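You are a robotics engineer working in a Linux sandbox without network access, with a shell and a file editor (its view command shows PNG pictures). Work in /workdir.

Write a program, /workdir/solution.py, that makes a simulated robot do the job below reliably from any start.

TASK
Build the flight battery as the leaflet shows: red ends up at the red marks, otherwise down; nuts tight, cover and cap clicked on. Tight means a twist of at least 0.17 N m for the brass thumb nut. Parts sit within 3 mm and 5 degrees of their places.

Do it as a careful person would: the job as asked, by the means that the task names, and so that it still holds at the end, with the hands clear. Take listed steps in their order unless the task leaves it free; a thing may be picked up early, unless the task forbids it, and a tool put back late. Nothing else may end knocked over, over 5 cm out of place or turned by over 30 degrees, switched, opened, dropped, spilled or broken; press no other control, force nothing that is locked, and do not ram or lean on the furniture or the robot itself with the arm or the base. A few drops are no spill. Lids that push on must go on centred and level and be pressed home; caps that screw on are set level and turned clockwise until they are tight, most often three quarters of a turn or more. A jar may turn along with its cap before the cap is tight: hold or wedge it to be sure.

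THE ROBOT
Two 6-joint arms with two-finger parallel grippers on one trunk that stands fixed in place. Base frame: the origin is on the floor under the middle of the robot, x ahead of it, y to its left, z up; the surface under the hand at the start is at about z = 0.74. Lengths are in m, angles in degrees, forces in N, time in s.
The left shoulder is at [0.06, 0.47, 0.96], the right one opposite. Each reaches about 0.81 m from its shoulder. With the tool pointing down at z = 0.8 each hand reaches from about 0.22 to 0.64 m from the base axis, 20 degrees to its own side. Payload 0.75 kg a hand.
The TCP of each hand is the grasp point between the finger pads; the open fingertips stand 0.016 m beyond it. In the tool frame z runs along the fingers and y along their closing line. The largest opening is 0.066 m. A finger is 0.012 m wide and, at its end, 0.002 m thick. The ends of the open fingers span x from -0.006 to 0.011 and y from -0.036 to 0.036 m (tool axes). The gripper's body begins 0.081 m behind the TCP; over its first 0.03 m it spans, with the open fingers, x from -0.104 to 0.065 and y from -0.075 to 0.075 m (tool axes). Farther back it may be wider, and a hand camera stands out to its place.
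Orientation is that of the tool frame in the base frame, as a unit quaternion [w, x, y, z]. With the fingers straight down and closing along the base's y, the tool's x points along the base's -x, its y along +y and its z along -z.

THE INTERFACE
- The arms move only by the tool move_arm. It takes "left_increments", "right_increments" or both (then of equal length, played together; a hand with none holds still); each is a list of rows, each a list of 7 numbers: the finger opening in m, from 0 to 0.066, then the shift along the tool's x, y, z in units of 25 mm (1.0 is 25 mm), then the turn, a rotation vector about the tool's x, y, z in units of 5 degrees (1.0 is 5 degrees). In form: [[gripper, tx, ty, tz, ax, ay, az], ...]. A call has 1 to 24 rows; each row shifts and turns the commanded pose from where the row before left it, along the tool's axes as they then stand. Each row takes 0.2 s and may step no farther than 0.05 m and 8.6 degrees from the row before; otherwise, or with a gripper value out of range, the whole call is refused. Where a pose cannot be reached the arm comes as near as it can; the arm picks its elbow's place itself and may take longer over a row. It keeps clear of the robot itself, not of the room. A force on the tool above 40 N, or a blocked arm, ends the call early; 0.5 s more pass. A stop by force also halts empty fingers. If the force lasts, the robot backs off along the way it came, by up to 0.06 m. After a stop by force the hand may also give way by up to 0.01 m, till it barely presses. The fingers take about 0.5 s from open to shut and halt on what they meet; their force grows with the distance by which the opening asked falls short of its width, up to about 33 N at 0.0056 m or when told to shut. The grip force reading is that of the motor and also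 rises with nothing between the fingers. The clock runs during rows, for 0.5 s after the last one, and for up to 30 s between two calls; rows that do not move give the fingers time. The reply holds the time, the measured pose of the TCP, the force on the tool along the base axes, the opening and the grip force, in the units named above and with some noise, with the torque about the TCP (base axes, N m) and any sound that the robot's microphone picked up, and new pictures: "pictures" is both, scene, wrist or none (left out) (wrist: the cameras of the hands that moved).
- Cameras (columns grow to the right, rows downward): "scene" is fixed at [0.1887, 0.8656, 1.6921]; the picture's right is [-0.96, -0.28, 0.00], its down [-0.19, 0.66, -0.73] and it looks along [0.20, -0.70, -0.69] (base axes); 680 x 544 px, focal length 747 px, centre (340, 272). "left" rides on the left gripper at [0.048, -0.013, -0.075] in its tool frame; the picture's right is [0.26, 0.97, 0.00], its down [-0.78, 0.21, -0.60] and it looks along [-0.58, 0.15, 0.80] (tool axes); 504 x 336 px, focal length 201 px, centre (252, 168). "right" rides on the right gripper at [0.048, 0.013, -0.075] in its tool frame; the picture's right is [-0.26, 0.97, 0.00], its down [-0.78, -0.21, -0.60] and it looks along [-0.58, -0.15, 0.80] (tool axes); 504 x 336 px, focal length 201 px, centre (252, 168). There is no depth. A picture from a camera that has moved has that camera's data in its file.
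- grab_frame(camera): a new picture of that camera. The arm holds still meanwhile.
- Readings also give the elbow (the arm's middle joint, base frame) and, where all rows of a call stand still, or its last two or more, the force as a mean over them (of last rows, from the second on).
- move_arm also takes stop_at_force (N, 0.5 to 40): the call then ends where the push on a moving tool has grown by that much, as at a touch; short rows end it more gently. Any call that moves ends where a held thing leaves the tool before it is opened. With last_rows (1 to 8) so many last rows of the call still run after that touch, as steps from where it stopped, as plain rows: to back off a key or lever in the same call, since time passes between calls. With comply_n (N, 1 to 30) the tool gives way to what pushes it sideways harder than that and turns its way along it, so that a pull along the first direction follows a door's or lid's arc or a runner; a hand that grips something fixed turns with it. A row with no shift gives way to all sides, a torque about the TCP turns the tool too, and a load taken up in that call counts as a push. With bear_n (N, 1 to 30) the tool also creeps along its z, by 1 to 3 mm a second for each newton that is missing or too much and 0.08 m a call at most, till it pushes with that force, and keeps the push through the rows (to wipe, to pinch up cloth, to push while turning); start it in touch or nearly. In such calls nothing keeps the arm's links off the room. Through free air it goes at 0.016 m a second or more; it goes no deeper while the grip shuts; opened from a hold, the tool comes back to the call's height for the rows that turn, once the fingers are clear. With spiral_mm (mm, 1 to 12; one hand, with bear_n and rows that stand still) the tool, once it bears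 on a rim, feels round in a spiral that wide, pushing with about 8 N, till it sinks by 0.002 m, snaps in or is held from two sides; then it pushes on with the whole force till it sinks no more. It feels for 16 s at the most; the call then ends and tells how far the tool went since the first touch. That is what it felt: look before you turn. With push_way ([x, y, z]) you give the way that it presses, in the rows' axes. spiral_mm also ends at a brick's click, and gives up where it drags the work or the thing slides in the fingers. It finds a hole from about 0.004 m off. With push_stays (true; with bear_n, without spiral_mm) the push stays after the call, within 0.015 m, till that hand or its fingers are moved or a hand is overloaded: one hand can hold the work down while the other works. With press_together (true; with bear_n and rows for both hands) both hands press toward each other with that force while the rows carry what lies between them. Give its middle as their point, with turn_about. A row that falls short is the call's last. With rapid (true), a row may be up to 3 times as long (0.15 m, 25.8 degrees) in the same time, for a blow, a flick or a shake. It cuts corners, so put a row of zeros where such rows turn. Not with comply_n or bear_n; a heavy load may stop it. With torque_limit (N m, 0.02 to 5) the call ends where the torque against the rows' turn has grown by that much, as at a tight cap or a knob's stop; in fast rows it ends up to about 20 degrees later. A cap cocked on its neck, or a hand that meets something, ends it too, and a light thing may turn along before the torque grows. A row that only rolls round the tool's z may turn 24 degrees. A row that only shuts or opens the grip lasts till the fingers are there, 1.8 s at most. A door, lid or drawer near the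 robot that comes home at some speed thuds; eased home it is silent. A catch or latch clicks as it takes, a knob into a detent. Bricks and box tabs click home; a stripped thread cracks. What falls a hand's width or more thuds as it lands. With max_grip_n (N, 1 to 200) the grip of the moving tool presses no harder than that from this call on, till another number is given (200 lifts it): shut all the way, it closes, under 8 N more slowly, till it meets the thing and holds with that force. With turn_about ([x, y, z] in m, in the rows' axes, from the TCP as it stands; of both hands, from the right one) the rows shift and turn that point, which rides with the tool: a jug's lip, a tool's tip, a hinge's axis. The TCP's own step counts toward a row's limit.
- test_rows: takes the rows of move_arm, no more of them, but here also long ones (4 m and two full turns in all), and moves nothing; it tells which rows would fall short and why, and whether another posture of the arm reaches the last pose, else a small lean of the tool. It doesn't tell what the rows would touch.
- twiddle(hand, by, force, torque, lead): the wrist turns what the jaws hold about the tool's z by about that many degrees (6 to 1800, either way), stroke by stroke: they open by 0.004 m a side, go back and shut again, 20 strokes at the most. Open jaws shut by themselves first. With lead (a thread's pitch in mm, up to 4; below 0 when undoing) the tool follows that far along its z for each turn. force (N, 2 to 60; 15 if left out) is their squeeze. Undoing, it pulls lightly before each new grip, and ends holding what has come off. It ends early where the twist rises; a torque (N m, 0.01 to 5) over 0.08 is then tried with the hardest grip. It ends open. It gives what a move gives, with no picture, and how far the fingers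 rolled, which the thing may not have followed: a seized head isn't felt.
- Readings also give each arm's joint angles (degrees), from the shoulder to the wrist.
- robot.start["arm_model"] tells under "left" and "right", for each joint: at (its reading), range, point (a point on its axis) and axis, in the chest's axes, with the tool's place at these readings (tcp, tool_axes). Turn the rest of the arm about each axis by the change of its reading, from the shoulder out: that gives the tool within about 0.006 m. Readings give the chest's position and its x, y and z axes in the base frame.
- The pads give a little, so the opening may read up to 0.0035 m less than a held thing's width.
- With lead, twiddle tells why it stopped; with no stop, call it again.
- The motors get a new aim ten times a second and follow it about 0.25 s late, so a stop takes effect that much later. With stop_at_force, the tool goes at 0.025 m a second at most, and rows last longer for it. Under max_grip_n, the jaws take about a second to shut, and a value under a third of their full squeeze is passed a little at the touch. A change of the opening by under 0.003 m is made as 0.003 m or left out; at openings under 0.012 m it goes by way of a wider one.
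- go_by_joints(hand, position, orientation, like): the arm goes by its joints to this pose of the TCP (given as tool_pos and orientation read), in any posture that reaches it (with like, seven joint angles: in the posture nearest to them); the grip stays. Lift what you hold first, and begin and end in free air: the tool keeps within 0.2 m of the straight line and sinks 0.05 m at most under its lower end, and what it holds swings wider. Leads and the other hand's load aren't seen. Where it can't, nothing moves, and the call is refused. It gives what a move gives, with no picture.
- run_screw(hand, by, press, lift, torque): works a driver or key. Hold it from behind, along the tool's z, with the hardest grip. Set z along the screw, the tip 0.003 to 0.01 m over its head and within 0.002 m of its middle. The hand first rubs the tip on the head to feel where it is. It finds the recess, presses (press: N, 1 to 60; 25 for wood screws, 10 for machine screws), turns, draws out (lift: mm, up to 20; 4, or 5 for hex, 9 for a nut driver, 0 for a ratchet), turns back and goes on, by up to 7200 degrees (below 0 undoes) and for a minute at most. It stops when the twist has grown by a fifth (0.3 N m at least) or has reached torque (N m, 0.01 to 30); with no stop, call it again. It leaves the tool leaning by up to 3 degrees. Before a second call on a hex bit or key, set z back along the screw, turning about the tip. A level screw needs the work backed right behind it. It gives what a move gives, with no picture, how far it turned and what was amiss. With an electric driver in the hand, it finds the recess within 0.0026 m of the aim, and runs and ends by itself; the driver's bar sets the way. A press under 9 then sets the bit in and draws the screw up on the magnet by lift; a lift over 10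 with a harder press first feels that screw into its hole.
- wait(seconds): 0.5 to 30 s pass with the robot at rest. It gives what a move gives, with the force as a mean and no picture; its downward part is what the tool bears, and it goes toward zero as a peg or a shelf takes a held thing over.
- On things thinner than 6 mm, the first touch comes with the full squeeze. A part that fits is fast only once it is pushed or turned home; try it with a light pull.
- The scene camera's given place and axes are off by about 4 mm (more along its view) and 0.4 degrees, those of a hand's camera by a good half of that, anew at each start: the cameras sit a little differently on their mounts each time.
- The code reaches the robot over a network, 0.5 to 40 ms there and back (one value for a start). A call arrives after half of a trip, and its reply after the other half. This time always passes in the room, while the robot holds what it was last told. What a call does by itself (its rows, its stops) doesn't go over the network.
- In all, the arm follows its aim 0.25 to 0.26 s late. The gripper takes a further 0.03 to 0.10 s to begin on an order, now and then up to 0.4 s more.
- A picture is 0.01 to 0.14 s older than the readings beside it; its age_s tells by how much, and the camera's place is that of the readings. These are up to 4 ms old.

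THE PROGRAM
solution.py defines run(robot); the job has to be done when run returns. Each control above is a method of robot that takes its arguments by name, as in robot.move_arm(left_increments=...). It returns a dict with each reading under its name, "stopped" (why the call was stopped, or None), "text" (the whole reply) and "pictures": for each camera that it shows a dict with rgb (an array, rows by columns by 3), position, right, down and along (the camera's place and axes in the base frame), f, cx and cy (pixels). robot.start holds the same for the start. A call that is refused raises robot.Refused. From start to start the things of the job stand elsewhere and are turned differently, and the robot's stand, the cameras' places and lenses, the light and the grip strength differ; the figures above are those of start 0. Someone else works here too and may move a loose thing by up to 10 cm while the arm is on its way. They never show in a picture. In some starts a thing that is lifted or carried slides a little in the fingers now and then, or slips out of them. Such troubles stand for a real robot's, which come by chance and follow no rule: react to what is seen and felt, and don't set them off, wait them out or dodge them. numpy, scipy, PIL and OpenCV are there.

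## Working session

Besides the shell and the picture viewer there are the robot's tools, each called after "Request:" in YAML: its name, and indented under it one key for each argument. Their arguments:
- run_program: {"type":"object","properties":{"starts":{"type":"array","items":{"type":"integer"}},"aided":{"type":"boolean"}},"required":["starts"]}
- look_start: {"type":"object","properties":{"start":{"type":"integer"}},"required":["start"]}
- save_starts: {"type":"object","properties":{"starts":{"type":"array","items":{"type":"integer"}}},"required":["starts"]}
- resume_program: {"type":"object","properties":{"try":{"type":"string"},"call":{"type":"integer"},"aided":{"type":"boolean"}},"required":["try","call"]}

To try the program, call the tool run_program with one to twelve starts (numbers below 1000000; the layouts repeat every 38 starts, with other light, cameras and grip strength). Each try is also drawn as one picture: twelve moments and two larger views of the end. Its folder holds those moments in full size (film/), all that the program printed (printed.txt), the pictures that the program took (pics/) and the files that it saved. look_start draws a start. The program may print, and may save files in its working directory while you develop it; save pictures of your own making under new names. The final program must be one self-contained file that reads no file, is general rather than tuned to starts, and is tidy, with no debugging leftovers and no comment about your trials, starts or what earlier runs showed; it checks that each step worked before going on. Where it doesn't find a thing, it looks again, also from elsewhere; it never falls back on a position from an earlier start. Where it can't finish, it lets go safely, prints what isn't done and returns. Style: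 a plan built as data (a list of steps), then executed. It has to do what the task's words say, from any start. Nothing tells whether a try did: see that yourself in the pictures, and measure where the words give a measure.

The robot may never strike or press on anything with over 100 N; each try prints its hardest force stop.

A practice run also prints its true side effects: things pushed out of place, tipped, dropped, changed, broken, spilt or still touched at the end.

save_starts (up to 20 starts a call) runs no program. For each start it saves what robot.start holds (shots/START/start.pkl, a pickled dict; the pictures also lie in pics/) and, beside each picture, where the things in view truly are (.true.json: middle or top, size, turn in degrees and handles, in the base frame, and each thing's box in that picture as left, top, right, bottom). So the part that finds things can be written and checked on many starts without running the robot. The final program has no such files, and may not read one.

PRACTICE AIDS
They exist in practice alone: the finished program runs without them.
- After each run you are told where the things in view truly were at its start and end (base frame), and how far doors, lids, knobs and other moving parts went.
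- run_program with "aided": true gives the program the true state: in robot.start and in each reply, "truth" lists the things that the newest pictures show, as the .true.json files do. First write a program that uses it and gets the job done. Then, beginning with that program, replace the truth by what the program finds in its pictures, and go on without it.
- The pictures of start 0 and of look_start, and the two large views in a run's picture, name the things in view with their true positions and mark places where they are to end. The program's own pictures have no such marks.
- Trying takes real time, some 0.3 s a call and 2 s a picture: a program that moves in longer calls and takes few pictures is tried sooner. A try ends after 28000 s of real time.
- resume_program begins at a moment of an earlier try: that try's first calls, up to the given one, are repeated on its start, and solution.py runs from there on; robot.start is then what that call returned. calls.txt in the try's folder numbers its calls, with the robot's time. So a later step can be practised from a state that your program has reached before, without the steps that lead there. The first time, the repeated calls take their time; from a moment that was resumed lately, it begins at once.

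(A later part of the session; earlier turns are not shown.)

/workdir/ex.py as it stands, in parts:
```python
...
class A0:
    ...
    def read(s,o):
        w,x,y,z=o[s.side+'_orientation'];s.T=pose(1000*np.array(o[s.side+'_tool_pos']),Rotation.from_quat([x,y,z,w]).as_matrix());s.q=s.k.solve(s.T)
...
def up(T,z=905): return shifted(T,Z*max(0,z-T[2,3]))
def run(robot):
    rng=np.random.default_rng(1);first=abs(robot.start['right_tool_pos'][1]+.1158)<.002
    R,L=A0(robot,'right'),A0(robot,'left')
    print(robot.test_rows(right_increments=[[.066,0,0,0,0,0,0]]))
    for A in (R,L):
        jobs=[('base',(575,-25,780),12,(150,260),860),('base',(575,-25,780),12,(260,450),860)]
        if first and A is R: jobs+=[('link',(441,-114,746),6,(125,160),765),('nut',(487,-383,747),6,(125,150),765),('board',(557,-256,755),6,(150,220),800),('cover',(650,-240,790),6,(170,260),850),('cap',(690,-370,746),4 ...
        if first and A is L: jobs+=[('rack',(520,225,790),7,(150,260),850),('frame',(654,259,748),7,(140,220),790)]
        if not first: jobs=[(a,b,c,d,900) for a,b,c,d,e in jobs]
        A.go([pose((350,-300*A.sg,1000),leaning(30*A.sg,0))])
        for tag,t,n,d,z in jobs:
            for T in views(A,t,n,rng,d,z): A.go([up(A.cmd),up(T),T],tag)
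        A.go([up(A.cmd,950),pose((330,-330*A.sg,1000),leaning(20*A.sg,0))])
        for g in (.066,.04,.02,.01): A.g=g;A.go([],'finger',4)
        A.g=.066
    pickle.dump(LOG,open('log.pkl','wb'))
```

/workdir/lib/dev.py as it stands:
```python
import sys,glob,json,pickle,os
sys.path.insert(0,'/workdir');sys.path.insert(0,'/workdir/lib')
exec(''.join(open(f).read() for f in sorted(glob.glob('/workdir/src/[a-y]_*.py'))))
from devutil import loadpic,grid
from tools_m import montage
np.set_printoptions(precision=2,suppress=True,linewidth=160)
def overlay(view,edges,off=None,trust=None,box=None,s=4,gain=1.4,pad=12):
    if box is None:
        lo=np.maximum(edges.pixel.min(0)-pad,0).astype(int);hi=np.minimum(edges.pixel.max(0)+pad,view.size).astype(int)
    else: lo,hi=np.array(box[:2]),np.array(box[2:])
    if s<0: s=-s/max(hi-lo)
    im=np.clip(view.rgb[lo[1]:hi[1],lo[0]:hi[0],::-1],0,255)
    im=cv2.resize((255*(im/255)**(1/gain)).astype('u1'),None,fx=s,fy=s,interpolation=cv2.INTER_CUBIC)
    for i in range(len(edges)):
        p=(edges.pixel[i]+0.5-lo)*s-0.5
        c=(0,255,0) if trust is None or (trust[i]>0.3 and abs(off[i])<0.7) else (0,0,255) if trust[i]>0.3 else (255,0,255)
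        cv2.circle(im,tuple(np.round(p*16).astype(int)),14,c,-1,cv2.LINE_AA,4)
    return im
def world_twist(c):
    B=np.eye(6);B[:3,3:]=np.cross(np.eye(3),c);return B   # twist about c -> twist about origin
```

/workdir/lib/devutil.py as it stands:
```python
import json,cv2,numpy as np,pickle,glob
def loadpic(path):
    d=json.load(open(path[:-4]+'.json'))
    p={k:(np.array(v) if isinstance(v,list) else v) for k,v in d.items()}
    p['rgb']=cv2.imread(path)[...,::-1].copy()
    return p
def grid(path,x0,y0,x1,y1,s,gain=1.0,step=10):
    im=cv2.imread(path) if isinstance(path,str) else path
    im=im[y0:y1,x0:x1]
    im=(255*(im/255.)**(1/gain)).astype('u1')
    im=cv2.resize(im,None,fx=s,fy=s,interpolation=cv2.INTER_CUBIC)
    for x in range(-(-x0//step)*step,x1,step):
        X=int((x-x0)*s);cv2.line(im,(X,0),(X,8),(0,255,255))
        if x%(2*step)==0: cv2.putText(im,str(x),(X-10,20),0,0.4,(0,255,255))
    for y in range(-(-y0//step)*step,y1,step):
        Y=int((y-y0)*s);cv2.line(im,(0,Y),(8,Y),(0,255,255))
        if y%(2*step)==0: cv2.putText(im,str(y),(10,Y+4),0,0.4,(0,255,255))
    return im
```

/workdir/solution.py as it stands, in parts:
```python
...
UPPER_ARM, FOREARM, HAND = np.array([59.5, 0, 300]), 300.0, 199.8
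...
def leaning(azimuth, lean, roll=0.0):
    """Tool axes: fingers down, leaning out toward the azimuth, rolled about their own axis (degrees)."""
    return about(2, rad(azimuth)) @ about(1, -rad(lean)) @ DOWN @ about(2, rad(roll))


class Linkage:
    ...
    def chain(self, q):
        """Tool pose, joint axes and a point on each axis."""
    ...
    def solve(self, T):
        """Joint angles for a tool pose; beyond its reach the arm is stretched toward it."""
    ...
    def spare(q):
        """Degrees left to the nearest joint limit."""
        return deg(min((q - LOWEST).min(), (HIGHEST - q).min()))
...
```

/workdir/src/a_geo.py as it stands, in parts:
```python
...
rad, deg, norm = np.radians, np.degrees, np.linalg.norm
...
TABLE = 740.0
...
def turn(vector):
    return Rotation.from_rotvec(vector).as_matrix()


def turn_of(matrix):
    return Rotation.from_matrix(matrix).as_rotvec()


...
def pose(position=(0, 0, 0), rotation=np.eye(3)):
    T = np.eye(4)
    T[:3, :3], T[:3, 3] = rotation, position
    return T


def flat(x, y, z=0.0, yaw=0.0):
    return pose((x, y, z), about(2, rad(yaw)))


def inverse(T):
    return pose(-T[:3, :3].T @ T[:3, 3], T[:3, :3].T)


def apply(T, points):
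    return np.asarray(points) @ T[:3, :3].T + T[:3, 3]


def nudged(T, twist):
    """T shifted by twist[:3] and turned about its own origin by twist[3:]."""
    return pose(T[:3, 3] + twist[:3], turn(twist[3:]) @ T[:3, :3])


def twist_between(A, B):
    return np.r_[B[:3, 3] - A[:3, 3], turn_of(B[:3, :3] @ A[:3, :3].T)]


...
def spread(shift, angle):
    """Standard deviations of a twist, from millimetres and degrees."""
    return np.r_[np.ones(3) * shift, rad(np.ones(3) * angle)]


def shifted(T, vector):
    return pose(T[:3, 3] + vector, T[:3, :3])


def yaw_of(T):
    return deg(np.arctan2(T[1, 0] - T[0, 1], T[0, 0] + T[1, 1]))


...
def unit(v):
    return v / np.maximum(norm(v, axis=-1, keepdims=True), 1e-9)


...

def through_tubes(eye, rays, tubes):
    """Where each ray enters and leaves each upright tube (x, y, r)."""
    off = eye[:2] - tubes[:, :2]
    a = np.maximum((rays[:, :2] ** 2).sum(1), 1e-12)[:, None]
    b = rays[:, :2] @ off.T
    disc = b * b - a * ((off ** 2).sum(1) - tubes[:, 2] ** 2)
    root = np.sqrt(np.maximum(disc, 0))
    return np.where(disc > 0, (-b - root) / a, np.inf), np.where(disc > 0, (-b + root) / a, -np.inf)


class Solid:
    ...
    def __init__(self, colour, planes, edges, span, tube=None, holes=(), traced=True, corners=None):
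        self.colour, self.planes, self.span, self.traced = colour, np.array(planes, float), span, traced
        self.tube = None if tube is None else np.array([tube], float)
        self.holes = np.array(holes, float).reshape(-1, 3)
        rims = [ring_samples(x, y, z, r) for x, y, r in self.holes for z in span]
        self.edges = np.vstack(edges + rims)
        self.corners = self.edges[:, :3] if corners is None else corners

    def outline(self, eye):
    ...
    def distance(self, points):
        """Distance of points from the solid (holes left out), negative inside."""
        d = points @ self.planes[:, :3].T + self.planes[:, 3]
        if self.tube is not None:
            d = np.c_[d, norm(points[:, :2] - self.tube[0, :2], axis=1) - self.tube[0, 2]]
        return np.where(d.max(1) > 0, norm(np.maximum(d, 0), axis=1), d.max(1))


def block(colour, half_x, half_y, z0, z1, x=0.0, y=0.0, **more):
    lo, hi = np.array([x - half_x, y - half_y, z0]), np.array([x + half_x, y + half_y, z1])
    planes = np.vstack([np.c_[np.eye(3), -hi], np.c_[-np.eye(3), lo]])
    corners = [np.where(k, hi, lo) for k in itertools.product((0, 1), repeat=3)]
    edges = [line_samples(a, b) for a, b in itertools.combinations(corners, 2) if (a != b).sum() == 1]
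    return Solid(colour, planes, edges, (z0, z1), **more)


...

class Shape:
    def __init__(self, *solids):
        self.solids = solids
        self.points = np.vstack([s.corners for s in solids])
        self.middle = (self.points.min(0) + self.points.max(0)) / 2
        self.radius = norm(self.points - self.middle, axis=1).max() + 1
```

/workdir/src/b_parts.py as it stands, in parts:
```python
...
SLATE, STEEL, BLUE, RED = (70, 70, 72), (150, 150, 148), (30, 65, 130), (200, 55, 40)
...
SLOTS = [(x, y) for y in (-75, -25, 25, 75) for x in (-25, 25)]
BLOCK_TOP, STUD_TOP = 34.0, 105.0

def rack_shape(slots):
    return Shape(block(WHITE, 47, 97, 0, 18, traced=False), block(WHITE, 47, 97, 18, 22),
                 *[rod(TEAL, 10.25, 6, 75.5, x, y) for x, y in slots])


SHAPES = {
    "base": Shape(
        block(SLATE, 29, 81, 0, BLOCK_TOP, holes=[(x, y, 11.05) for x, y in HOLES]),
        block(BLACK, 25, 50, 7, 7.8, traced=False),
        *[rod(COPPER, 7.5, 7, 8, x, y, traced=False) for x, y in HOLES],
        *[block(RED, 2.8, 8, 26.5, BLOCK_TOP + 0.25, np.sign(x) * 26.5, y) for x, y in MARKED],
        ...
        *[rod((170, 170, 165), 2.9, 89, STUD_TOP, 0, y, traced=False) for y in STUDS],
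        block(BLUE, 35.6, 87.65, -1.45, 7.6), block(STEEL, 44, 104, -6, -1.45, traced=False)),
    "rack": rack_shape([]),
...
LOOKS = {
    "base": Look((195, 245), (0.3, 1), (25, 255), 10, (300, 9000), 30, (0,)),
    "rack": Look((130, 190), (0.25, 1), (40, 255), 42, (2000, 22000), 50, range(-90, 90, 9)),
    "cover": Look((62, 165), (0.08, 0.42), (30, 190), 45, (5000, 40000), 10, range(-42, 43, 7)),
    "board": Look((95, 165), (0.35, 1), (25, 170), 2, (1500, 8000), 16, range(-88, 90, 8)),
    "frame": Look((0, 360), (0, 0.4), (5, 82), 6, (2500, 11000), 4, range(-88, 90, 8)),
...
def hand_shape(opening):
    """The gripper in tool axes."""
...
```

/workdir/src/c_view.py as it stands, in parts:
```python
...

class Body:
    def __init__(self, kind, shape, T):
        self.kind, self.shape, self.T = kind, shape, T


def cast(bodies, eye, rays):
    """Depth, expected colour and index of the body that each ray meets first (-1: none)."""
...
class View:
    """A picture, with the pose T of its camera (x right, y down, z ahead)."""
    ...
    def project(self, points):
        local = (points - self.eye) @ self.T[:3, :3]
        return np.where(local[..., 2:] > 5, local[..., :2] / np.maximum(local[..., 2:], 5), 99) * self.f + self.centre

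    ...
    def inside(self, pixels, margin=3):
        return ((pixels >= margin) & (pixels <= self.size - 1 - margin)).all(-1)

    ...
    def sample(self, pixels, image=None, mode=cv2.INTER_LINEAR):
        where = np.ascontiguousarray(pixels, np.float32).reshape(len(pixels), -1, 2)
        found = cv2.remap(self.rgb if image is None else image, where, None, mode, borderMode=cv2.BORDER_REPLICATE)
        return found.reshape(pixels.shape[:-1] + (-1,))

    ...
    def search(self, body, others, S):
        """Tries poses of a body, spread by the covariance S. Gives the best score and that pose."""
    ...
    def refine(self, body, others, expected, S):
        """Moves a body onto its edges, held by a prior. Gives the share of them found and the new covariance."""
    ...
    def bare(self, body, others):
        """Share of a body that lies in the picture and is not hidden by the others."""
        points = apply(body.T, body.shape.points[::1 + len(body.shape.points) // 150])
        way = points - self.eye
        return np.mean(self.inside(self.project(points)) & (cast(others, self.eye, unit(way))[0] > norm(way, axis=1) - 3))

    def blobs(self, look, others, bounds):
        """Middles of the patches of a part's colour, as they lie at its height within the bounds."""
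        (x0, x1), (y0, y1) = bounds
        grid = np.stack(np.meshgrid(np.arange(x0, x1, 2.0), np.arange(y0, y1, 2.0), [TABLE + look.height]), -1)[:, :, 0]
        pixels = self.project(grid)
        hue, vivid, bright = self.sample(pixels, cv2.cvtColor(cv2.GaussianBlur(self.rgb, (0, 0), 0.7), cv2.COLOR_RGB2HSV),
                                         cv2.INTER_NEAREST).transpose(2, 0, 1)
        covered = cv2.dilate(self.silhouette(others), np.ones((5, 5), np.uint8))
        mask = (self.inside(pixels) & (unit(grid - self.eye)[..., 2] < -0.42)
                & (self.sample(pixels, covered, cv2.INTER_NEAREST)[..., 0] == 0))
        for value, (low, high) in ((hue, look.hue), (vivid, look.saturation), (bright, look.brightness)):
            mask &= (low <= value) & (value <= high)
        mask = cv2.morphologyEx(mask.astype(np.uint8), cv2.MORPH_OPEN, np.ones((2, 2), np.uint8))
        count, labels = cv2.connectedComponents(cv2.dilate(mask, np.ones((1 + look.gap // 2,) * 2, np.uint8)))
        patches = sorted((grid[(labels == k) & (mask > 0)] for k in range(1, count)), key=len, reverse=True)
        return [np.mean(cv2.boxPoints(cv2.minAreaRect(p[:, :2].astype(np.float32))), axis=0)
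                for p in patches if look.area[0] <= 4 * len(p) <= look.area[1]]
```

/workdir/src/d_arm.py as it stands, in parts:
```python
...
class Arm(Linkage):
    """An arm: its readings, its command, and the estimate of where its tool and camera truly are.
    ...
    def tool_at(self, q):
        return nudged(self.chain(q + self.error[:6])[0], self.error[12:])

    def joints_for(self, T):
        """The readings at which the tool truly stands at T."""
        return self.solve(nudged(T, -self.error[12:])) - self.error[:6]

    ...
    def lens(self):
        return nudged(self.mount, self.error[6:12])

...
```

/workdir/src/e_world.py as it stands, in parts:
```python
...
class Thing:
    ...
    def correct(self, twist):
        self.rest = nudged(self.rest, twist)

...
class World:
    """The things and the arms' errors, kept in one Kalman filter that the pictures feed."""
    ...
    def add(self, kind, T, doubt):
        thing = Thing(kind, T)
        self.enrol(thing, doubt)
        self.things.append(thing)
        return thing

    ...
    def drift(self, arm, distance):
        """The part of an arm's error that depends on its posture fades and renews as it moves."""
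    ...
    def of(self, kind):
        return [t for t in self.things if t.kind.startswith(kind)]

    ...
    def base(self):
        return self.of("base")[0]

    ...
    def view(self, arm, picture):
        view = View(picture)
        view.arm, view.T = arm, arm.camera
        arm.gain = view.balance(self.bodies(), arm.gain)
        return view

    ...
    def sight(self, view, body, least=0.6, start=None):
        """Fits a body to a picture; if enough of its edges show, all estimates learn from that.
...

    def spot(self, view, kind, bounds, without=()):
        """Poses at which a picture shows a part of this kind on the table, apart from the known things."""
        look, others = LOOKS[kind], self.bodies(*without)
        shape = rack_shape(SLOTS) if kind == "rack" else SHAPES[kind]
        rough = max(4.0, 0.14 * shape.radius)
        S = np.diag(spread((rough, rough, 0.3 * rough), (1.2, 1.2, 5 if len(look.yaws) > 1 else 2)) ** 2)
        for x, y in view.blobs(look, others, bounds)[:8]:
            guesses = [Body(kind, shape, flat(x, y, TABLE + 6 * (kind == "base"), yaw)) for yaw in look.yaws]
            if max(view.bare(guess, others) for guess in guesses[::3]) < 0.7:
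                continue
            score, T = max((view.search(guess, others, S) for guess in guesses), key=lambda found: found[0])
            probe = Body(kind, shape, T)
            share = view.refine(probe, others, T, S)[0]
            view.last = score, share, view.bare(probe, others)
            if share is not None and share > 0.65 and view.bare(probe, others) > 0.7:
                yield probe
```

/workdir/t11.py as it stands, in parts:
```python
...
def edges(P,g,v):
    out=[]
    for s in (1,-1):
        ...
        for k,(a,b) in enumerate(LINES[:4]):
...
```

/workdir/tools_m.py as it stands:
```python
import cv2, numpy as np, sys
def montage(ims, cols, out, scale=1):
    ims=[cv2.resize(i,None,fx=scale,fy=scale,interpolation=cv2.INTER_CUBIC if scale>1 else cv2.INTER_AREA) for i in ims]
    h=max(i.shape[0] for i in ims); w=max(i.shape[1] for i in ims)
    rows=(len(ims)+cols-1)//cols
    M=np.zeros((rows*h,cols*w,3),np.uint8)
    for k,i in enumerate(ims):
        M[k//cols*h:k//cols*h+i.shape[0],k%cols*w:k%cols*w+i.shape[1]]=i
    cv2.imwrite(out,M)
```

```bash
cd /workdir && python3 - <<'E'
s=open('src/a_geo.py').read()
s=s.replace('''        """Distance of points from the solid (holes left out), negative inside."""''','''        """How far points lie outside the solid's faces (holes left out), negative inside."""''')
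s=s.replace("        return np.where(d.max(1) > 0, norm(np.maximum(d, 0), axis=1), d.max(1))","        return d.max(1)")
s=s.replace('''        self.corners = self.edges[:, :3] if corners is None else corners
''','''        self.corners = thinned(self.edges[:, :3] if corners is None else corners)
''')
s=s.replace('''def through_tubes(''','''def thinned(points, step=3.0):
    return points[np.unique(np.floor(points / step), axis=0, return_index=True)[1]]


def through_tubes(''')
s=s[:s.index("class Shape:")]+'''class Shape:
    def __init__(self, *solids):
        self.solids = solids
        self.points = np.vstack([s.corners for s in solids])
        self.boxes = np.array([(s.corners.min(0), s.corners.max(0)) for s in solids])
        self.middle = (self.points.min(0) + self.points.max(0)) / 2
        self.radius = norm(self.points - self.middle, axis=1).max() + 1

    def distance(self, points, enough):
        points = points[((points > self.boxes[:, 0].min(0) - enough) & (points < self.boxes[:, 1].max(0) + enough)).all(1)]
        if not len(points):
            return enough
        near = ((self.boxes[:, 0] < points.max(0) + enough) & (self.boxes[:, 1] > points.min(0) - enough)).all(1)
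        return min([enough] + [self.solids[k].distance(points).min() for k in np.flatnonzero(near)])


class Body:
    def __init__(self, kind, shape, T):
        self.kind, self.shape, self.T = kind, shape, T


def clearance(body, others, enough=15.0):
    """Room between a body and the others, as far as it is less than enough."""
    middle = apply(body.T, body.shape.middle)
    for other in others:
        if norm(apply(other.T, other.shape.middle) - middle) < body.shape.radius + other.shape.radius + enough:
            for a, b in ((body, other), (other, body)):
                enough = b.shape.distance(apply(inverse(b.T) @ a.T, a.shape.points), max(enough, 0)) if enough > 0 else enough
    return enough


def lowest(body):
    return (body.shape.points @ body.T[2, :3]).min() + body.T[2, 3]
'''
open('src/a_geo.py','w').write(s)

s=open('src/c_view.py').read()
s=s.replace('''class Body:
    def __init__(self, kind, shape, T):
        self.kind, self.shape, self.T = kind, shape, T


''','')
s=s.replace('''    def blobs(self''','''    def surface(self, body, others):
        """Seen and expected colours on a grid over what shows of a body, and those points in its axes."""
        pixels = self.project(apply(body.T, body.shape.points))
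        low, high = np.clip([pixels.min(0), pixels.max(0)], 1, self.size - 2)
        pixels = np.stack(np.meshgrid(*np.linspace(low, high, 30).T), -1).reshape(-1, 2)
        rays = self.rays(pixels)
        depth, colour, owner = cast([body] + others, self.eye, rays)
        own = owner == 0
        return self.sample(pixels)[own], colour[own], apply(inverse(body.T), self.eye + rays[own] * depth[own, None])

    def likeness(self, body, others):
        """Share of what shows of a body that has about its colour."""
        seen, expected, _ = self.surface(body, others)
        ratio = (norm(seen, axis=1) + 20) / (norm(expected, axis=1) + 20)
        alike = (norm(unit(seen + 15) - unit(expected + 15), axis=1) < 0.14) & (0.5 < ratio) & (ratio < 1.7)
        return alike.sum() / max(len(alike), 1)

    def blobs(self''')
open('src/c_view.py','w').write(s)

s=open('src/b_parts.py').read()
s=s.replace("block(STEEL, 44, 104, -6, -1.45, traced=False)","block(STEEL, 44, 104, -NEST_FLOOR, -1.45, traced=False)")
s=s.replace("BLOCK_TOP, STUD_TOP = 34.0, 105.0","NEST_FLOOR, BLOCK_TOP, STUD_TOP = 7.8, 34.0, 105.0")
open('src/b_parts.py','w').write(s)

s=open('src/e_world.py').read()
s=s[:s.index('    def spot(self')]+'''    def spot(self, view, kind, bounds, shape=None):
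        """Bodies of this kind that a picture shows on the table, apart from the known things."""
        look, others, shape = LOOKS[kind], self.bodies(), shape or SHAPES[kind]
        rough = max(4.0, 0.14 * shape.radius)
        S = np.diag(spread((rough, rough, 0.3 * rough), (1.2, 1.2, 5 if len(look.yaws) > 1 else 2)) ** 2)
        for x, y in view.blobs(look, others, bounds)[:8]:
            guesses = [Body(kind, shape, flat(x, y, rest_height(kind), yaw)) for yaw in look.yaws]
            if max(view.bare(guess, others) for guess in guesses[::3]) < 0.7:
                continue
            T = max((view.search(guess, others, S) for guess in guesses), key=lambda found: found[0])[1]
            probe = Body(kind, shape, T)
            share = view.refine(probe, others, T, S)[0] or 0
            view.last = share, view.bare(probe, others), view.likeness(probe, others)
            if share > 0.68 and view.bare(probe, others) > 0.75 and view.likeness(probe, others) > 0.55:
                if kind not in ("nut", "cap") or round_kind(view, probe, others) == kind:
                    yield probe

    def adopt(self, view, probe):
        """Makes a spotted body a known thing."""
        T = flat(*probe.T[:2, 3], rest_height(probe.kind), yaw_of(probe.T))
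        thing = self.add(probe.kind, T, spread((30, 30, 0.5 if probe.kind == "base" else 0.2), (0.1, 0.1, 10)))
        thing.shape = probe.shape
        if self.sight(view, thing, start=probe.T):
            return thing
        self.things.remove(thing)
        return None


def rest_height(kind):
    return TABLE + NEST_FLOOR * (kind == "base")


def round_kind(view, body, others):
    """Tells a nut, with its dark bore, from the cap; None if the picture is too coarse for that."""
    seen, _, points = view.surface(Body("cap", SHAPES["cap"], body.T), others)
    off, top = norm(points[:, :2], axis=1), points[:, 2] > 13.9
    middle, ring = seen[top & (off < 3)].sum(1), seen[top & (off > 6.5) & (off < 10)].sum(1)
    across = view.f * 6.6 * (view.eye[2] - body.T[2, 3]) / norm(view.eye - body.T[:3, 3]) ** 2
    if len(middle) < 3 or len(ring) < 20 or across < 3:
        return None
    depth = middle.min() / np.median(ring)
    view.depth = depth, across
    return "nut" if depth < 0.8 else "cap" if depth > 0.88 else None
'''
open('src/e_world.py','w').write(s)

open('src/f_motion.py','w').write('''

# -------------------------------------------------------------------- motion

class Trouble(Exception):
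    """A step did not go as planned."""


def line(arm, start, goal, pace):
    """Joint readings along a straight move of the tool, in steps of pace millimetres."""
    twist = twist_between(start, goal)
    count = int(max(norm(twist[:3]) / pace, deg(norm(twist[3:])) / min(pace, 6))) + 1
    return [arm.joints_for(nudged(start, twist * k / count)) for k in range(1, count + 1)]


def sweep(start, goal):
    """Joint readings along an even move of all joints."""
    count = int(max(np.abs(goal - start) / rad([2.5, 2.5, 3, 7, 6, 8]))) + 1
    return list(np.linspace(start, goal, count + 1)[1:])


def ease(arm, T):
    """How comfortably an arm reaches a pose: 1 at ease, below 0 not at all."""
    q = arm.joints_for(T)
    return min(1.0, (arm.spare(q) - 3) / 12, (deg(q[2]) - 24) / 20, (deg(q[4]) - 12) / 15, (130 - abs(deg(q[3]))) / 30)


class Mover:
    """Moves the arms by the estimate of where they truly are."""

    def __init__(self, robot):
        self.robot = robot
        self.left, self.right = self.arms = [Arm(side, robot.start) for side in ("left", "right")]
        self.world = World(self.arms)

    def other(self, arm):
        return self.right if arm is self.left else self.left

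    def call(self, control, **arguments):
        reply = getattr(self.robot, control)(**arguments)
        for arm in self.arms:
            before = arm.T
            arm.read(reply)
            twist = twist_between(before, arm.T)
            moved = norm(twist[:3]) + 150 * norm(twist[3:])
            if moved > 1:
                self.world.drift(arm, moved)
        return reply

    def command(self, arm, aims, rest=1, **options):
        """Plays joint commands as rows. Gives the last reply."""
        rows = []
        for aim in aims:
            before = arm.chain(arm.aim)[0]
            twist = twist_between(before, arm.chain(aim)[0])
            count = int(max(norm(twist[:3]) / 42, deg(norm(twist[3:])) / 8)) + 1
            for q in np.linspace(arm.aim, aim, count + 1)[1:]:
                after = arm.chain(q)[0]
                step, before = inverse(before) @ after, after
                rows.append(np.r_[arm.asked / 1000, step[:3, 3] / 25, deg(turn_of(step[:3, :3])) / 5].tolist())
            arm.aim = aim
        rows += [[arm.asked / 1000] + [0.0] * 6] * rest
        for part in np.array_split(rows, (len(rows) + 23) // 24):
            reply = self.call("move_arm", **{arm.side + "_increments": part.tolist()}, **options)
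            if reply["stopped"] or "bear_n" in options:
                arm.aim = arm.q - arm.SAG
            if reply["stopped"]:
                break
        arm.aim = np.clip(arm.aim, arm.q - arm.SAG - 2.5 * arm.BAND, arm.q - arm.SAG + 2.5 * arm.BAND)
        return reply

    def follow(self, arm, path, **options):
        """Takes the joints through these readings; each command leads its joint by that joint's friction."""
        aims, aim, anchor = [], arm.aim, arm.q
        for q in path:
            moves = np.abs(q - anchor) > 0.12 * arm.BAND
            aim = np.where(moves, q - arm.SAG + np.sign(q - anchor) * arm.BAND, aim)
            anchor = np.where(moves, q, anchor)
            aims.append(aim)
        return self.command(arm, aims, **options)

    def glide(self, arm, goal, pace=8.0, **options):
        reply = self.follow(arm, line(arm, arm.T, goal, pace), **options)
        if reply["stopped"] and not options:
            raise Trouble(reply["stopped"])
        return reply

    def set_grip(self, arm, opening, **options):
        arm.asked = float(np.clip(opening, 0, 66))
        return self.command(arm, [], rest=2, **options)

    def room(self, arm, T, opening=None, without=(), enough=15.0):
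        """Room around the hand, and what it holds, if the tool stood at T."""
        shape = arm.shape if opening is None else hand_shape(round(opening))
        bodies = [Body("hand", shape, T)] + [Body(t.kind, t.shape, T @ t.rest) for t in [arm.held] if t]
        others = self.world.bodies(arm, arm.held, *without)
        return min(min(clearance(b, others, enough), lowest(b) - TABLE + 4) for b in bodies)

    def raised(self, arm, T, height):
        """T, swung up about the shoulder till the hand and its load are over this height."""
        low = min([lowest(Body("hand", arm.shape, T))] + [lowest(Body(t.kind, t.shape, T @ t.rest)) for t in [arm.held] if t])
        out = apply(T, (0, 0, -HAND)) - arm.shoulder
        up = out[2] + max(height - low, 0)
        reach = min(norm(out[:2]), np.sqrt(max(max(norm(out), 585) ** 2 - up ** 2, 1e4)))
        return shifted(T, np.r_[unit(out[:2]) * reach, up] - out)

    def travel(self, arm, goal, without=()):
        """Goes to a pose through free air, over the things in the way."""
        need = min(12.0, self.room(arm, arm.T, without=without) - 1.5, self.room(arm, goal, without=without) - 1.5)
        routes = []
        for height, tuck in itertools.product((0, 800, 845, 880, 915, 960), (0, 1)):
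            ends = [self.raised(arm, T, height) for T in (arm.T, goal)]
            first, last = (arm.joints_for(T) for T in ends)
            middle = (first + last) / 2 + tuck * rad([0, -16, 26, 0, -8, 0])
            path = (line(arm, arm.T, ends[0], 22) if height else []) + sweep(first, middle) + sweep(middle, last)
            path += line(arm, ends[1], goal, 18) if height else []
            routes.append((len(path) + 6 * tuck, path))
        for _, path in sorted(routes, key=lambda route: route[0]):
            halves = [(a + b) / 2 for a, b in zip([arm.q] + path, path)]
            if all(arm.spare(q) > 1 and self.room(arm, arm.tool_at(q), without=without) >= need
                   for q in path[::-1] + halves):
                reply = self.follow(arm, path)
                if reply["stopped"]:
                    raise Trouble(reply["stopped"])
                return
        raise Trouble(f"no free way for the {arm.side} hand")
''')

open('src/g_look.py','w').write('''

# ------------------------------------------------------------------- looking

NEEDED = {"base": 1, "rack": 1, "cover": 1, "board": 1, "frame": 1, "link": 4, "nut": 2, "cap": 1}
SURVEY = [("right", 570, -20, 0), ("left", 570, -20, 0), ("left", 640, 210, 25), ("left", 440, 200, -25),
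          ("right", 430, -130, -25), ("right", 420, -330, 0), ("right", 580, -270, 25), ("right", 690, -350, 0)]


def bearing(arm, point):
    return deg(np.arctan2(point[1] - arm.shoulder[1], point[0] - arm.shoulder[0]))


def aimed(arm, point, distance, axes):
    """Tool pose with these axes whose camera has the point at this distance, clear of the fingers."""
    eye = arm.lens[:3, 3]
    return pose(point - axes @ (eye + unit(np.array([20.0, 0, 30]) - eye) * distance), axes)


class Watcher(Mover):
    """Takes pictures and finds the parts."""

    def picture(self, arm):
        shot = self.robot.grab_frame(camera=arm.side)["pictures"][arm.side]
        arm.q = arm.solve(View(shot).T @ inverse(arm.mount))
        arm.correct(0.0)
        return self.world.view(arm, shot)

    def behold(self, arm, point, distance, roll=0.0, floor=0.0):
        """Brings a hand's camera to where it looks down on a point, and takes a picture."""
        self.set_grip(arm, 66) if arm.asked < 66 and not arm.held else None
        options = []
        for lean, swing, more in itertools.product((0, 10, 20, 30, 40), (0, -20, 20), (0, 40, 80)):
            T = aimed(arm, point, distance + more, leaning(bearing(arm, point) + swing, lean, roll))
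            if ease(arm, T) > 0.2 and T[2, 3] > floor:
                options.append((lean / 10 + abs(swing) / 15 + more / 25 - 2 * ease(arm, T), T))
        for _, T in sorted(options, key=lambda option: option[0]):
            if self.room(arm, T, enough=25) >= 25:
                self.travel(arm, T)
                return self.picture(arm)
        raise Trouble("no place to look from")

    def scan(self, view):
        """Learns from the known things in a picture and adds the missing ones that it shows."""
        world = self.world
        for thing in list(world.things):
            if norm(thing.T[:3, 3] - view.eye) < 430 and view.bare(thing, world.bodies(thing)) > 0.5:
                world.sight(view, thing, 0.7)
        for kind, count in NEEDED.items():
            if len(world.of(kind)) < count and (kind == "base" or world.things):
                y = world.base.T[1, 3] if world.things else 0.0
                shape = rack_shape(SLOTS) if kind == "rack" else None
                for probe in world.spot(view, kind, ((270, 800), (y - 410, y + 410)), shape):
                    if len(world.of(kind)) < count and norm(probe.T[:3, 3] - view.eye) < 430:
                        world.adopt(view, probe)

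    def missing(self):
        return [kind for kind, count in NEEDED.items() if len(self.world.of(kind)) < count]

    def survey(self):
        """Looks the table over, from other places too, until all parts are found."""
        for arm in self.arms:
            self.world.sight(self.world.view(arm, self.robot.start["pictures"][arm.side]), arm)
            self.park(arm)
        for dx, dy, distance in ((0, 0, 250), (-70, 45, 230), (50, -45, 230)):
            for side, x, y, roll in SURVEY:
                arm = getattr(self, side)
                if (dx or dy) and not self.missing():
                    return
                if self.other(arm).sign * self.other(arm).T[1, 3] < 150:
                    self.park(self.other(arm))
                self.scan(self.behold(arm, np.array([x + dx, y + dy, TABLE]), distance, roll, 895))
        if self.missing():
            raise Trouble("not found: " + ", ".join(self.missing()))

    def park(self, arm):
        self.travel(arm, pose((330, 330 * arm.sign, 980), leaning(-27 * arm.sign, 5)))
''')

open('dev_head.py','w').write('''

import pickle, time
LOG = []
class Spy:
    """Logs calls for offline study."""
    def __init__(s, robot): s.r, s.start, s.Refused = robot, robot.start, robot.Refused
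    def __getattr__(s, name):
        def f(**k):
            o = getattr(s.r, name)(**k)
            LOG.append(dict(name=name, args=k, o=o, aims=[a.aim.copy() for a in BENCH.arms]))
            return o
        return f
''')
open('build.sh','w').write('''#!/bin/sh
cd /workdir; cat src/[a-y]_*.py dev_head.py $1 > solution.py; python3 -m py_compile solution.py
''')
open('ex.py','w').write('''
def run(robot):
    global BENCH
    BENCH = B = Watcher(Spy(robot))
    t=time.process_time()
    try: B.survey()
    except Trouble as e: print('TROUBLE', e)
    finally: pickle.dump((robot.start,LOG), open('log.pkl','wb'))
    print(len(LOG), time.process_time()-t, [(t.kind, *t.T[:2,3].round().astype(int).tolist(), round(yaw_of(t.T))) for t in B.world.things])
''')
E
chmod +x build.sh; ./build.sh ex.py
```

```text
(no output)
```

Request:
run_program:
  starts: [0,3]

```text
start 0: the program ran to its end; ended at 53 s after 21 calls; force stops 0; side effects: none; picture: runs/010_start0/film.png
truly, at the start (base frame, m): round cell middle [0.47, 0.285, 0.781], turned 112.0 degrees; round cell middle [0.517, 0.304, 0.781], turned 112.0 degrees; round cell middle [0.489, 0.239, 0.781], turned 112.0 degrees; round cell middle [0.536, 0.257, 0.781], turned 112.0 degrees; round cell middle [0.508, 0.192, 0.781], turned 112.0 degrees; round cell middle [0.554, 0.211, 0.781], turned 112.0 degrees; round cell middle [0.527, 0.146, 0.781], turned 112.0 degrees; round cell middle [0.573, 0.165, 0.781], turned 112.0 degrees; link frame middle [0.654, 0.259, 0.748], turned -97.0 degrees; copper link middle [0.441, -0.114, 0.746], turned -103.0 degrees; copper link middle [0.456, -0.213, 0.746], turned -78.0 degrees; copper link middle [0.357, -0.18, 0.746], turned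 -128.0 degrees; copper link middle [0.404, -0.354, 0.746], turned -99.0 degrees; balance board middle [0.557, -0.256, 0.756], turned -85.0 degrees; brass thumb nut middle [0.487, -0.383, 0.747], turned -71.0 degrees; brass thumb nut middle [0.612, -0.416, 0.747], turned -109.0 degrees
truly, at the end (base frame, m): round cell middle [0.47, 0.285, 0.781], turned 112.0 degrees; round cell middle [0.517, 0.304, 0.781], turned 112.0 degrees; round cell middle [0.489, 0.239, 0.781], turned 112.0 degrees; round cell middle [0.536, 0.257, 0.781], turned 112.0 degrees; round cell middle [0.508, 0.192, 0.781], turned 112.0 degrees; round cell middle [0.554, 0.211, 0.781], turned 112.0 degrees; round cell middle [0.527, 0.146, 0.781], turned 112.0 degrees; round cell middle [0.573, 0.165, 0.781], turned 112.0 degrees; link frame middle [0.654, 0.259, 0.748], turned -97.0 degrees; copper link middle [0.441, -0.114, 0.746], turned -103.0 degrees; copper link middle [0.404, -0.354, 0.746], turned -99.0 degrees; balance board middle [0.557, -0.256, 0.756], turned -85.0 degrees; brass thumb nut middle [0.487, -0.383, 0.747], turned -71.0 degrees; brass thumb nut middle [0.612, -0.416, 0.747], turned -109.0 degrees; battery cover middle [0.659, -0.237, 0.78], turned -89.0 degrees; connector cap middle [0.722, -0.341, 0.747], turned -107.0 degrees
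21 7.3397682600000005 [('base', 579, -29, 0), ('link', 461, -213, 13), ('link', 446, -114, -13), ('frame', 654, 262, -7), ('rack', 522, 227, 23), ('board', 562, -255, 6), ('cover', 664, -235, 2), ('link', 362, -180, -38), ('link', 410, -353, -9), ('nut', 494, -383, -1), ('nut', 619, -415, 0), ('cap', 728, -339, -2)]

start 3: the program ran to its end; ended at 73 s after 29 calls; force stops 0; side effects: none; picture: runs/010_start3/film.png
truly, at the start (base frame, m): round cell middle [0.39, 0.272, 0.781], turned 102.0 degrees; round cell middle [0.439, 0.282, 0.781], turned 102.0 degrees; round cell middle [0.4, 0.223, 0.781], turned 102.0 degrees; round cell middle [0.449, 0.233, 0.781], turned 102.0 degrees; round cell middle [0.411, 0.174, 0.781], turned 102.0 degrees; round cell middle [0.46, 0.184, 0.781], turned 102.0 degrees; round cell middle [0.421, 0.125, 0.781], turned 102.0 degrees; round cell middle [0.47, 0.135, 0.781], turned 102.0 degrees; link frame middle [0.603, 0.268, 0.748], turned -104.0 degrees; copper link middle [0.36, -0.084, 0.746], turned -98.0 degrees; copper link middle [0.383, -0.145, 0.746], turned -103.0 degrees; copper link middle [0.485, -0.185, 0.746], turned -74.0 degrees; copper link middle [0.486, -0.312, 0.746], turned -112.0 degrees; balance board middle [0.571, -0.257, 0.756], turned -88.0 degrees; brass thumb nut middle [0.421, -0.295, 0.747], turned -75.0 degrees; brass thumb nut middle [0.542, -0.415, 0.747], turned -119.0 degrees
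truly, at the end (base frame, m): round cell middle [0.39, 0.272, 0.781], turned 102.0 degrees; round cell middle [0.439, 0.282, 0.781], turned 102.0 degrees; round cell middle [0.4, 0.223, 0.781], turned 102.0 degrees; round cell middle [0.449, 0.233, 0.781], turned 102.0 degrees; round cell middle [0.411, 0.174, 0.781], turned 102.0 degrees; round cell middle [0.46, 0.184, 0.781], turned 102.0 degrees; round cell middle [0.47, 0.135, 0.781], turned 102.0 degrees; link frame middle [0.603, 0.268, 0.748], turned -104.0 degrees; copper link middle [0.36, -0.084, 0.746], turned -98.0 degrees; copper link middle [0.383, -0.145, 0.746], turned -103.0 degrees; copper link middle [0.485, -0.185, 0.746], turned -74.0 degrees; copper link middle [0.486, -0.312, 0.746], turned -112.0 degrees; balance board middle [0.571, -0.257, 0.756], turned -88.0 degrees; brass thumb nut middle [0.421, -0.295, 0.747], turned -75.0 degrees; brass thumb nut middle [0.542, -0.415, 0.747], turned -119.0 degrees; battery cover middle [0.646, -0.254, 0.78], turned -86.0 degrees
29 12.151074959999999 [('base', 570, -34, -1), ('frame', 603, 264, -15), ('board', 563, -261, 1), ('link', 478, -188, 15), ('cover', 638, -260, 3), ('link', 354, -85, -9), ('link', 478, -316, -24), ('nut', 412, -296, 0), ('nut', 531, -419, 1), ('cap', 706, -410, 0), ('link', 377, -147, -14), ('rack', 428, 201, 11)]
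```

```bash
cd /workdir && cat > lib/lag.py <<'E'
exec(open('lib/dev.py').read())
def lags(files):
    out=[]
    for f in files:
        start,LOG=pickle.load(open(f,'rb'));A=[Arm(s,start) for s in('left','right')];prev=[a.aim for a in A]
        for l in LOG:
            if l['name']!='move_arm': continue
            for k,a in enumerate(A):
                q0=a.q;a.read(l['o']);rows=l['args'].get(a.side+'_increments')
                if rows is None or l['o']['stopped'] or len(l['args'])>1: continue
                T=a.chain(l['aims'][k])[0];qs=[l['aims'][k]]
                for r in rows[::-1]:
                    T=T@inverse(pose(25*np.array(r[1:4]),turn(rad(5*np.array(r[4:])))));qs.append(a.solve(T))
                d=-np.diff(qs,axis=0);last=[next((x for x in d[:,j] if abs(x)>1e-4),0) for j in range(6)]
                out.append(dict(f=f,side=a.side,lag=deg(a.q-l['aims'][k]),last=deg(last),moved=deg(a.q-q0),lag0=deg(q0-qs[-1]),q=a.q,n=len(rows),rest=not any(rows[-1][1:]),cmd=deg(qs[0]-qs[-1])))
    return out
if __name__=='__main__':
  for f in sys.argv[1:]:
    O=[o for o in lags([f]) if o['rest']]
    for side in('left','right'):
      for j in range(6):
        print(side[0],j,*['%s %s'%(n,np.array([o['lag'][j] for o in O if o['side']==side and s*o['last'][j]>.05])) for n,s in(('+',1),('-',-1))])
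E
python3 lib/lag.py runs/010_start0/log.pkl runs/010_start3/log.pkl
```

```text
l 0 + [-0.14] - [0.91 0.3  0.19]
l 1 + [0.43 1.31] - [1.37 1.4 ]
l 2 + [0.02 0.76] - [ 1.24 -0.5 ]
l 3 + [-0.19 -0.45 -0.23] - []
l 4 + [0.67] - [-0.04  0.01 -0.8 ]
l 5 + [-0.2] - [0.77 0.72 0.67]
r 0 + [ 0.12 -0.12] - [0.28 0.43 0.28 0.17]
r 1 + [1.42 0.75 1.26 2.04] - [1.48 1.48 2.03]
r 2 + [ 0.08 -0.   -0.47] - [-0.3   0.51 -0.31 -1.69]
r 3 + [-0.1] - [-0.04]
r 4 + [-0.51 -0.02  0.54] - [-0.1   0.78  0.14  1.42]
r 5 + [ 0.23 -0.23 -0.11] - [0.34 0.3  0.52 0.58]
l 0 + [-0.87 -0.22 -0.13] - [0.68 0.72 0.32 0.46]
l 1 + [1.35 1.47 1.43] - [1.4  1.93 2.38 1.91]
l 2 + [-0.33 -0.06 -0.21 -0.37] - [-0.06 -0.77 -0.51]
l 3 + [-0.02] - [0.05]
l 4 + [0.42 0.73 0.  ] - [ 0.16  0.58 -0.07 -0.12]
l 5 + [-0.97 -0.61 -0.83 -0.71] - [0.19 0.59 0.47]
r 0 + [-0.08 -0.3  -0.03] - [0.48 0.49 0.51 0.16 0.49]
r 1 + [1.32 0.72 0.92 1.38 3.08] - [1.43 1.19 1.68 1.72]
r 2 + [-0.25  0.28 -0.04 -0.13] - [-0.01  0.92  0.83 -0.23 -2.23]
r 3 + [ 0.08 -0.27 -0.42] - [0.18 0.08]
r 4 + [-0.38 -0.35 -0.41  0.9 ] - [ 0.16  0.57 -0.06  0.32  0.48]
r 5 + [ 0.15  0.06 -0.05 -0.23] - [0.44 0.28 0.4  0.53 0.37]
```

```bash
cd /workdir && grep -l go_by runs/*/calls.txt; for d in 006 007 008; do grep -n go_by -B1 runs/${d}_start0/calls.txt | head -8; done; ls runs/008_start0; head -c 2500 runs/008_start0/printed.txt; python3 - <<'E'
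import pickle
start,LOG=pickle.load(open('runs/010_start3/log.pkl','rb'))
print(LOG[0]['o']['text']); print(start['right_joint angles'])
E
```

```text
runs/006_start0/calls.txt
1:1 1.5 s go_by_joints
2-2 2.4 s move_arm
3:3 3.7 s go_by_joints
--
140-140 145.1 s move_arm
141:141 147.4 s go_by_joints
142-142 148.3 s move_arm
143:143 149.9 s go_by_joints
calls.txt
film
film.png
pics
printed.txt
solution.py
right cmd [ 0.59 -0.1   0.82] err [-1.5  0.  -0.3] [ 0.24  0.51 -0.06] None t 61.3 real 0.8 [-10.8, -8.6, 2.6] [34.4 47.7 67.7  5.  30.1 -7. ] [-0.03 -0.09  0.06  0.87  0.42 -0.49]
    0.0496 0.1 [{'name': 'battery base', 'centre': [0.575, -0.03, 0.799], 'size': [0.162, 0.058, 0.105], 'yaw': -90.0, 'tilt': 0, 'foot_top_z': [0.746, 0.851]}]
right cmd [ 0.59 -0.1   0.82] err [-6.2  7.6 -0.1] [0.24 0.55 0.71] None t 63.6 real 1.88 [-7.2, -5.1, 0.8] [35.2 47.8 67.5  5.  30.2 -7. ] [ 0.77  0.01 -0.14  0.87  0.52 -0.49]
    0.0025 32.7 [{'name': 'battery base', 'centre': [0.576, -0.031, 0.799], 'size': [0.162, 0.058, 0.105], 'yaw': -90.0, 'tilt': 0, 'foot_top_z': [0.746, 0.852]}]
right cmd [ 0.59 -0.1   0.83] err [ -7.5   7.4 -10.2] [-0.07  1.1   0.66] None t 64.8 real 1.03 [-0.2, 1.5, -3.8] [35.2 47.8 67.3  4.9 31.  -6.8] [ 0.77  0.96 -0.09  0.91  0.12 -0.45]
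    0.0025 33.3 [{'name': 'battery base', 'centre': [0.575, -0.031, 0.799], 'size': [0.162, 0.058, 0.105], 'yaw': -90.0, 'tilt': 0, 'foot_top_z': [0.746, 0.852]}]
right cmd [ 0.59 -0.1   0.84] err [ -9.5   6.5 -19.4] [-0.65  1.9   0.82] None t 65.9 real 1.09 [3.0, 3.6, -6.6] [35.2 47.7 66.9  4.9 32.5 -6.7] [ 0.77  1.76 -0.16  1.05  0.39 -0.52]
    0.0025 33.2 [{'name': 'battery base', 'centre': [0.573, -0.032, 0.801], 'size': [0.162, 0.058, 0.105], 'yaw': -90.0, 'tilt': 2, 'foot_top_z': [0.746, 0.856]}]
right cmd [ 0.59 -0.1   0.85] err [-11.3   5.2 -23.8] [-0.97  2.4   0.91] None t 67.0 real 1.06 [2.8, 1.8, -9.3] [35.2 47.  66.8  4.7 33.9 -6.6] [ 0.77  1.93  0.14  0.98  0.52 -0.57]
    0.0025 33.1 [{'name': 'battery base', 'centre': [0.572, -0.033, 0.808], 'size': [0.162, 0.058, 0.105], 'yaw': -90.0, 'tilt': 4, 'foot_top_z': [0.751, 0.865]}]
right cmd [ 0.59 -0.1   0.86] err [ -6.8  -1.4 -24. ] [-1.21  2.51  0.34] None t 68.1 real 1.14 [1.1, 0.6, -6.7] [34.5 46.2 66.4  4.4 35.3 -6.6] [ 0.07  1.95  0.23  0.8   0.62 -0.72]
    0.0025 32.8 [{'name': 'battery base', 'centre': [0.574, -0.041, 0.812], 'size': [0.162, 0.058, 0.105], 'yaw': -89.0, 'tilt': 3, 'foot_top_z': [0.756, 0.869]}]
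right cmd [ 0.59 -0.1   0.88] err [ -6.3  -1.  -25.9] [-1.37  2.42  0.55] None t 69.2 real 1.3 [0.9, 0.5, -8.1] [34.5 45.7 65.7  4.2 36.6 -6.5] [ 0.07  2.22  0.09  0.72  0.58 -0.76]
    0.0025 32.9 [{'name': 'battery base', 'centre': [0.573, -0.043, 0.817], 'size': [0.162, 0.058, 0.105], 'yaw': -87.0, 'tilt': 6, 'foot_top_z': [0.756, 0.878]}]
right cmd [ 0.59 -0.1   0.82] err [ 1.   2.2 10.3] [ 0.78 -0.18 -0.21] None t 70.6 realtime_s: 3.6
left_tool_pos: [0.3286, 0.3277, 0.9839]
left_orientation: [0.05, 0.235, 0.971, -0.011]
left_force: [7.7, -5.6, 1.9]
left_wrist_torque: [-0.03, 0.11, 0.12]
left_grip_width: 0.0661
left_finger_force: 0.0
left_joint angles: [28.0, -12.0, 0.0, 118.1, -0.2, 68.2, 0.9]
left_elbow: [0.056, 0.4719, 1.2661]
right_tool_pos: [0.2687, -0.1061, 1.0613]
right_orientation: [-0.005, -0.004, 1.0, -0.006]
right_force: [3.2, 5.6, 3.6]
right_wrist_torque: [-0.11, -0.02, -0.02]
right_grip_width: 0.0661
right_finger_force: 0.0
right_joint angles: [60.1, 12.6, 0.0, 73.4, 0.2, 95.0, 59.7]
right_elbow: [0.1221, -0.3629, 1.24]
left joints allow a turn about the tool's z of: [170.0, -170.0]
chest position: [-0.0, 0.0001, 0.96]
chest axes: [[1.0, 0.0, 0.0], [0.0, 1.0, 0.0], [0.0, 0.0, 1.0]]
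[60.1, 12.6, 0.0, 73.3, 0.1, 95.3, 59.7]
```

```bash
cd /workdir && grep -n "go_by" -B3 -A2 runs/006_start0/solution.py | cut -c1-260 | head -30; python3 - <<'E'
exec(open('lib/dev.py').read())
start,LOG=pickle.load(open('runs/010_start3/log.pkl','rb'));A=Arm('left',start)
for l in LOG[:30]:
    if l['name']=='move_arm' and 'left_increments' in l['args']: A.read(l['o']);print(deg(A.q),l['o']['left_joint angles'])
L=pickle.load(open('runs/006_start0/log.pkl','rb'));A=Arm('right',start)
for l in L[:3]: A.read(l['o']);print(deg(l['qc']),deg(A.q),l['o']['right_joint angles'],l['o']['text'][:200])
E
```

```text
72-    LOG.append(dict(side=A.side,qc=q1.copy(),o={k:v for k,v in o.items() if k!='truth'}))
73-    return o
74-def gj(A,p,R):
75:    o=A.r.go_by_joints(hand=A.side,position=list(p),orientation=Rq(R));A.read(o)
76-    A.cp=np.array(p,float);A.cR=R.copy();A.qc=A.k.ik(p,R)
77-    print('gj',(A.p-p)*1000,deg(A.q-A.qc),o['time_s'],o['text'][:200])
[-28.05 -12.1  118.19   0.22  68.04  -0.91] [28.0, -12.0, 0.0, 118.1, -0.2, 68.2, 0.9]
[-45.24  43.19  53.14   0.95  64.45  -2.31] [45.2, 43.3, 0.0, 53.0, -0.9, 64.6, 2.1]
[-23.37  45.99  50.33  -2.75  74.33  21.27] [23.4, 45.9, 0.0, 50.4, 2.7, 74.3, -21.3]
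[-36.01  23.71  86.62  -2.44  69.41 -30.34] [36.0, 23.7, 0.0, 86.7, 2.4, 69.4, 30.4]
[-45.24  41.54  55.09  -2.66  74.56  -4.58] [45.2, 41.5, 0.0, 55.2, 2.7, 74.5, 4.5]
[-21.59  37.54  59.92  -3.23  83.24  21.88] [21.6, 37.7, 0.0, 59.7, 3.2, 83.4, -22.0]
[-37.56   6.68 107.83  -2.9   65.08 -31.08] [37.6, 6.6, 0.0, 107.9, 2.9, 65.0, 31.0]
[39.27 18.08 89.18  0.31 52.75 -0.88] [39.41 18.56 89.37  0.26 53.07 -0.41] [39.4, 18.6, 0.0, 89.3, 0.2, 53.2, -0.4] time_s: 2.4
left_tool_pos: [0.3166, 0.7254, 1.0108]
left_orientation: [-0.01, -0.001, 1.0, -0.01]
left_force: [-1.7, -1.8, -1.3]
left_mean force: [-1.84, -1.83, -1.02]
left_wrist_torque: [0.07, -0.06,
[40.87 40.41 60.08  0.5  57.52 -1.32] [40.51 40.98 61.11  0.75 57.5  -1.44] [40.5, 41.0, 0.0, 61.1, 0.6, 57.6, -1.4] time_s: 4.6
left_tool_pos: [0.3167, 0.7255, 1.0109]
left_orientation: [-0.01, -0.001, 1.0, -0.01]
left_force: [-1.1, -1.0, -1.1]
left_mean force: [-1.56, -1.47, -1.28]
left_wrist_torque: [0.05, -0.04,
[41.12 40.41 60.08  0.5  57.52 -1.32] [40.76 41.02 61.13  0.68 57.42 -1.31] [40.8, 41.1, 0.0, 61.0, 0.6, 57.6, -1.4] time_s: 5.5
left_tool_pos: [0.3167, 0.7255, 1.0109]
left_orientation: [-0.01, -0.001, 1.0, -0.01]
left_force: [-0.9, -2.6, -2.1]
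left_wrist_torque: [0.08, -0.05, 0.02]
left_grip_width: 0.066
left_fing
```

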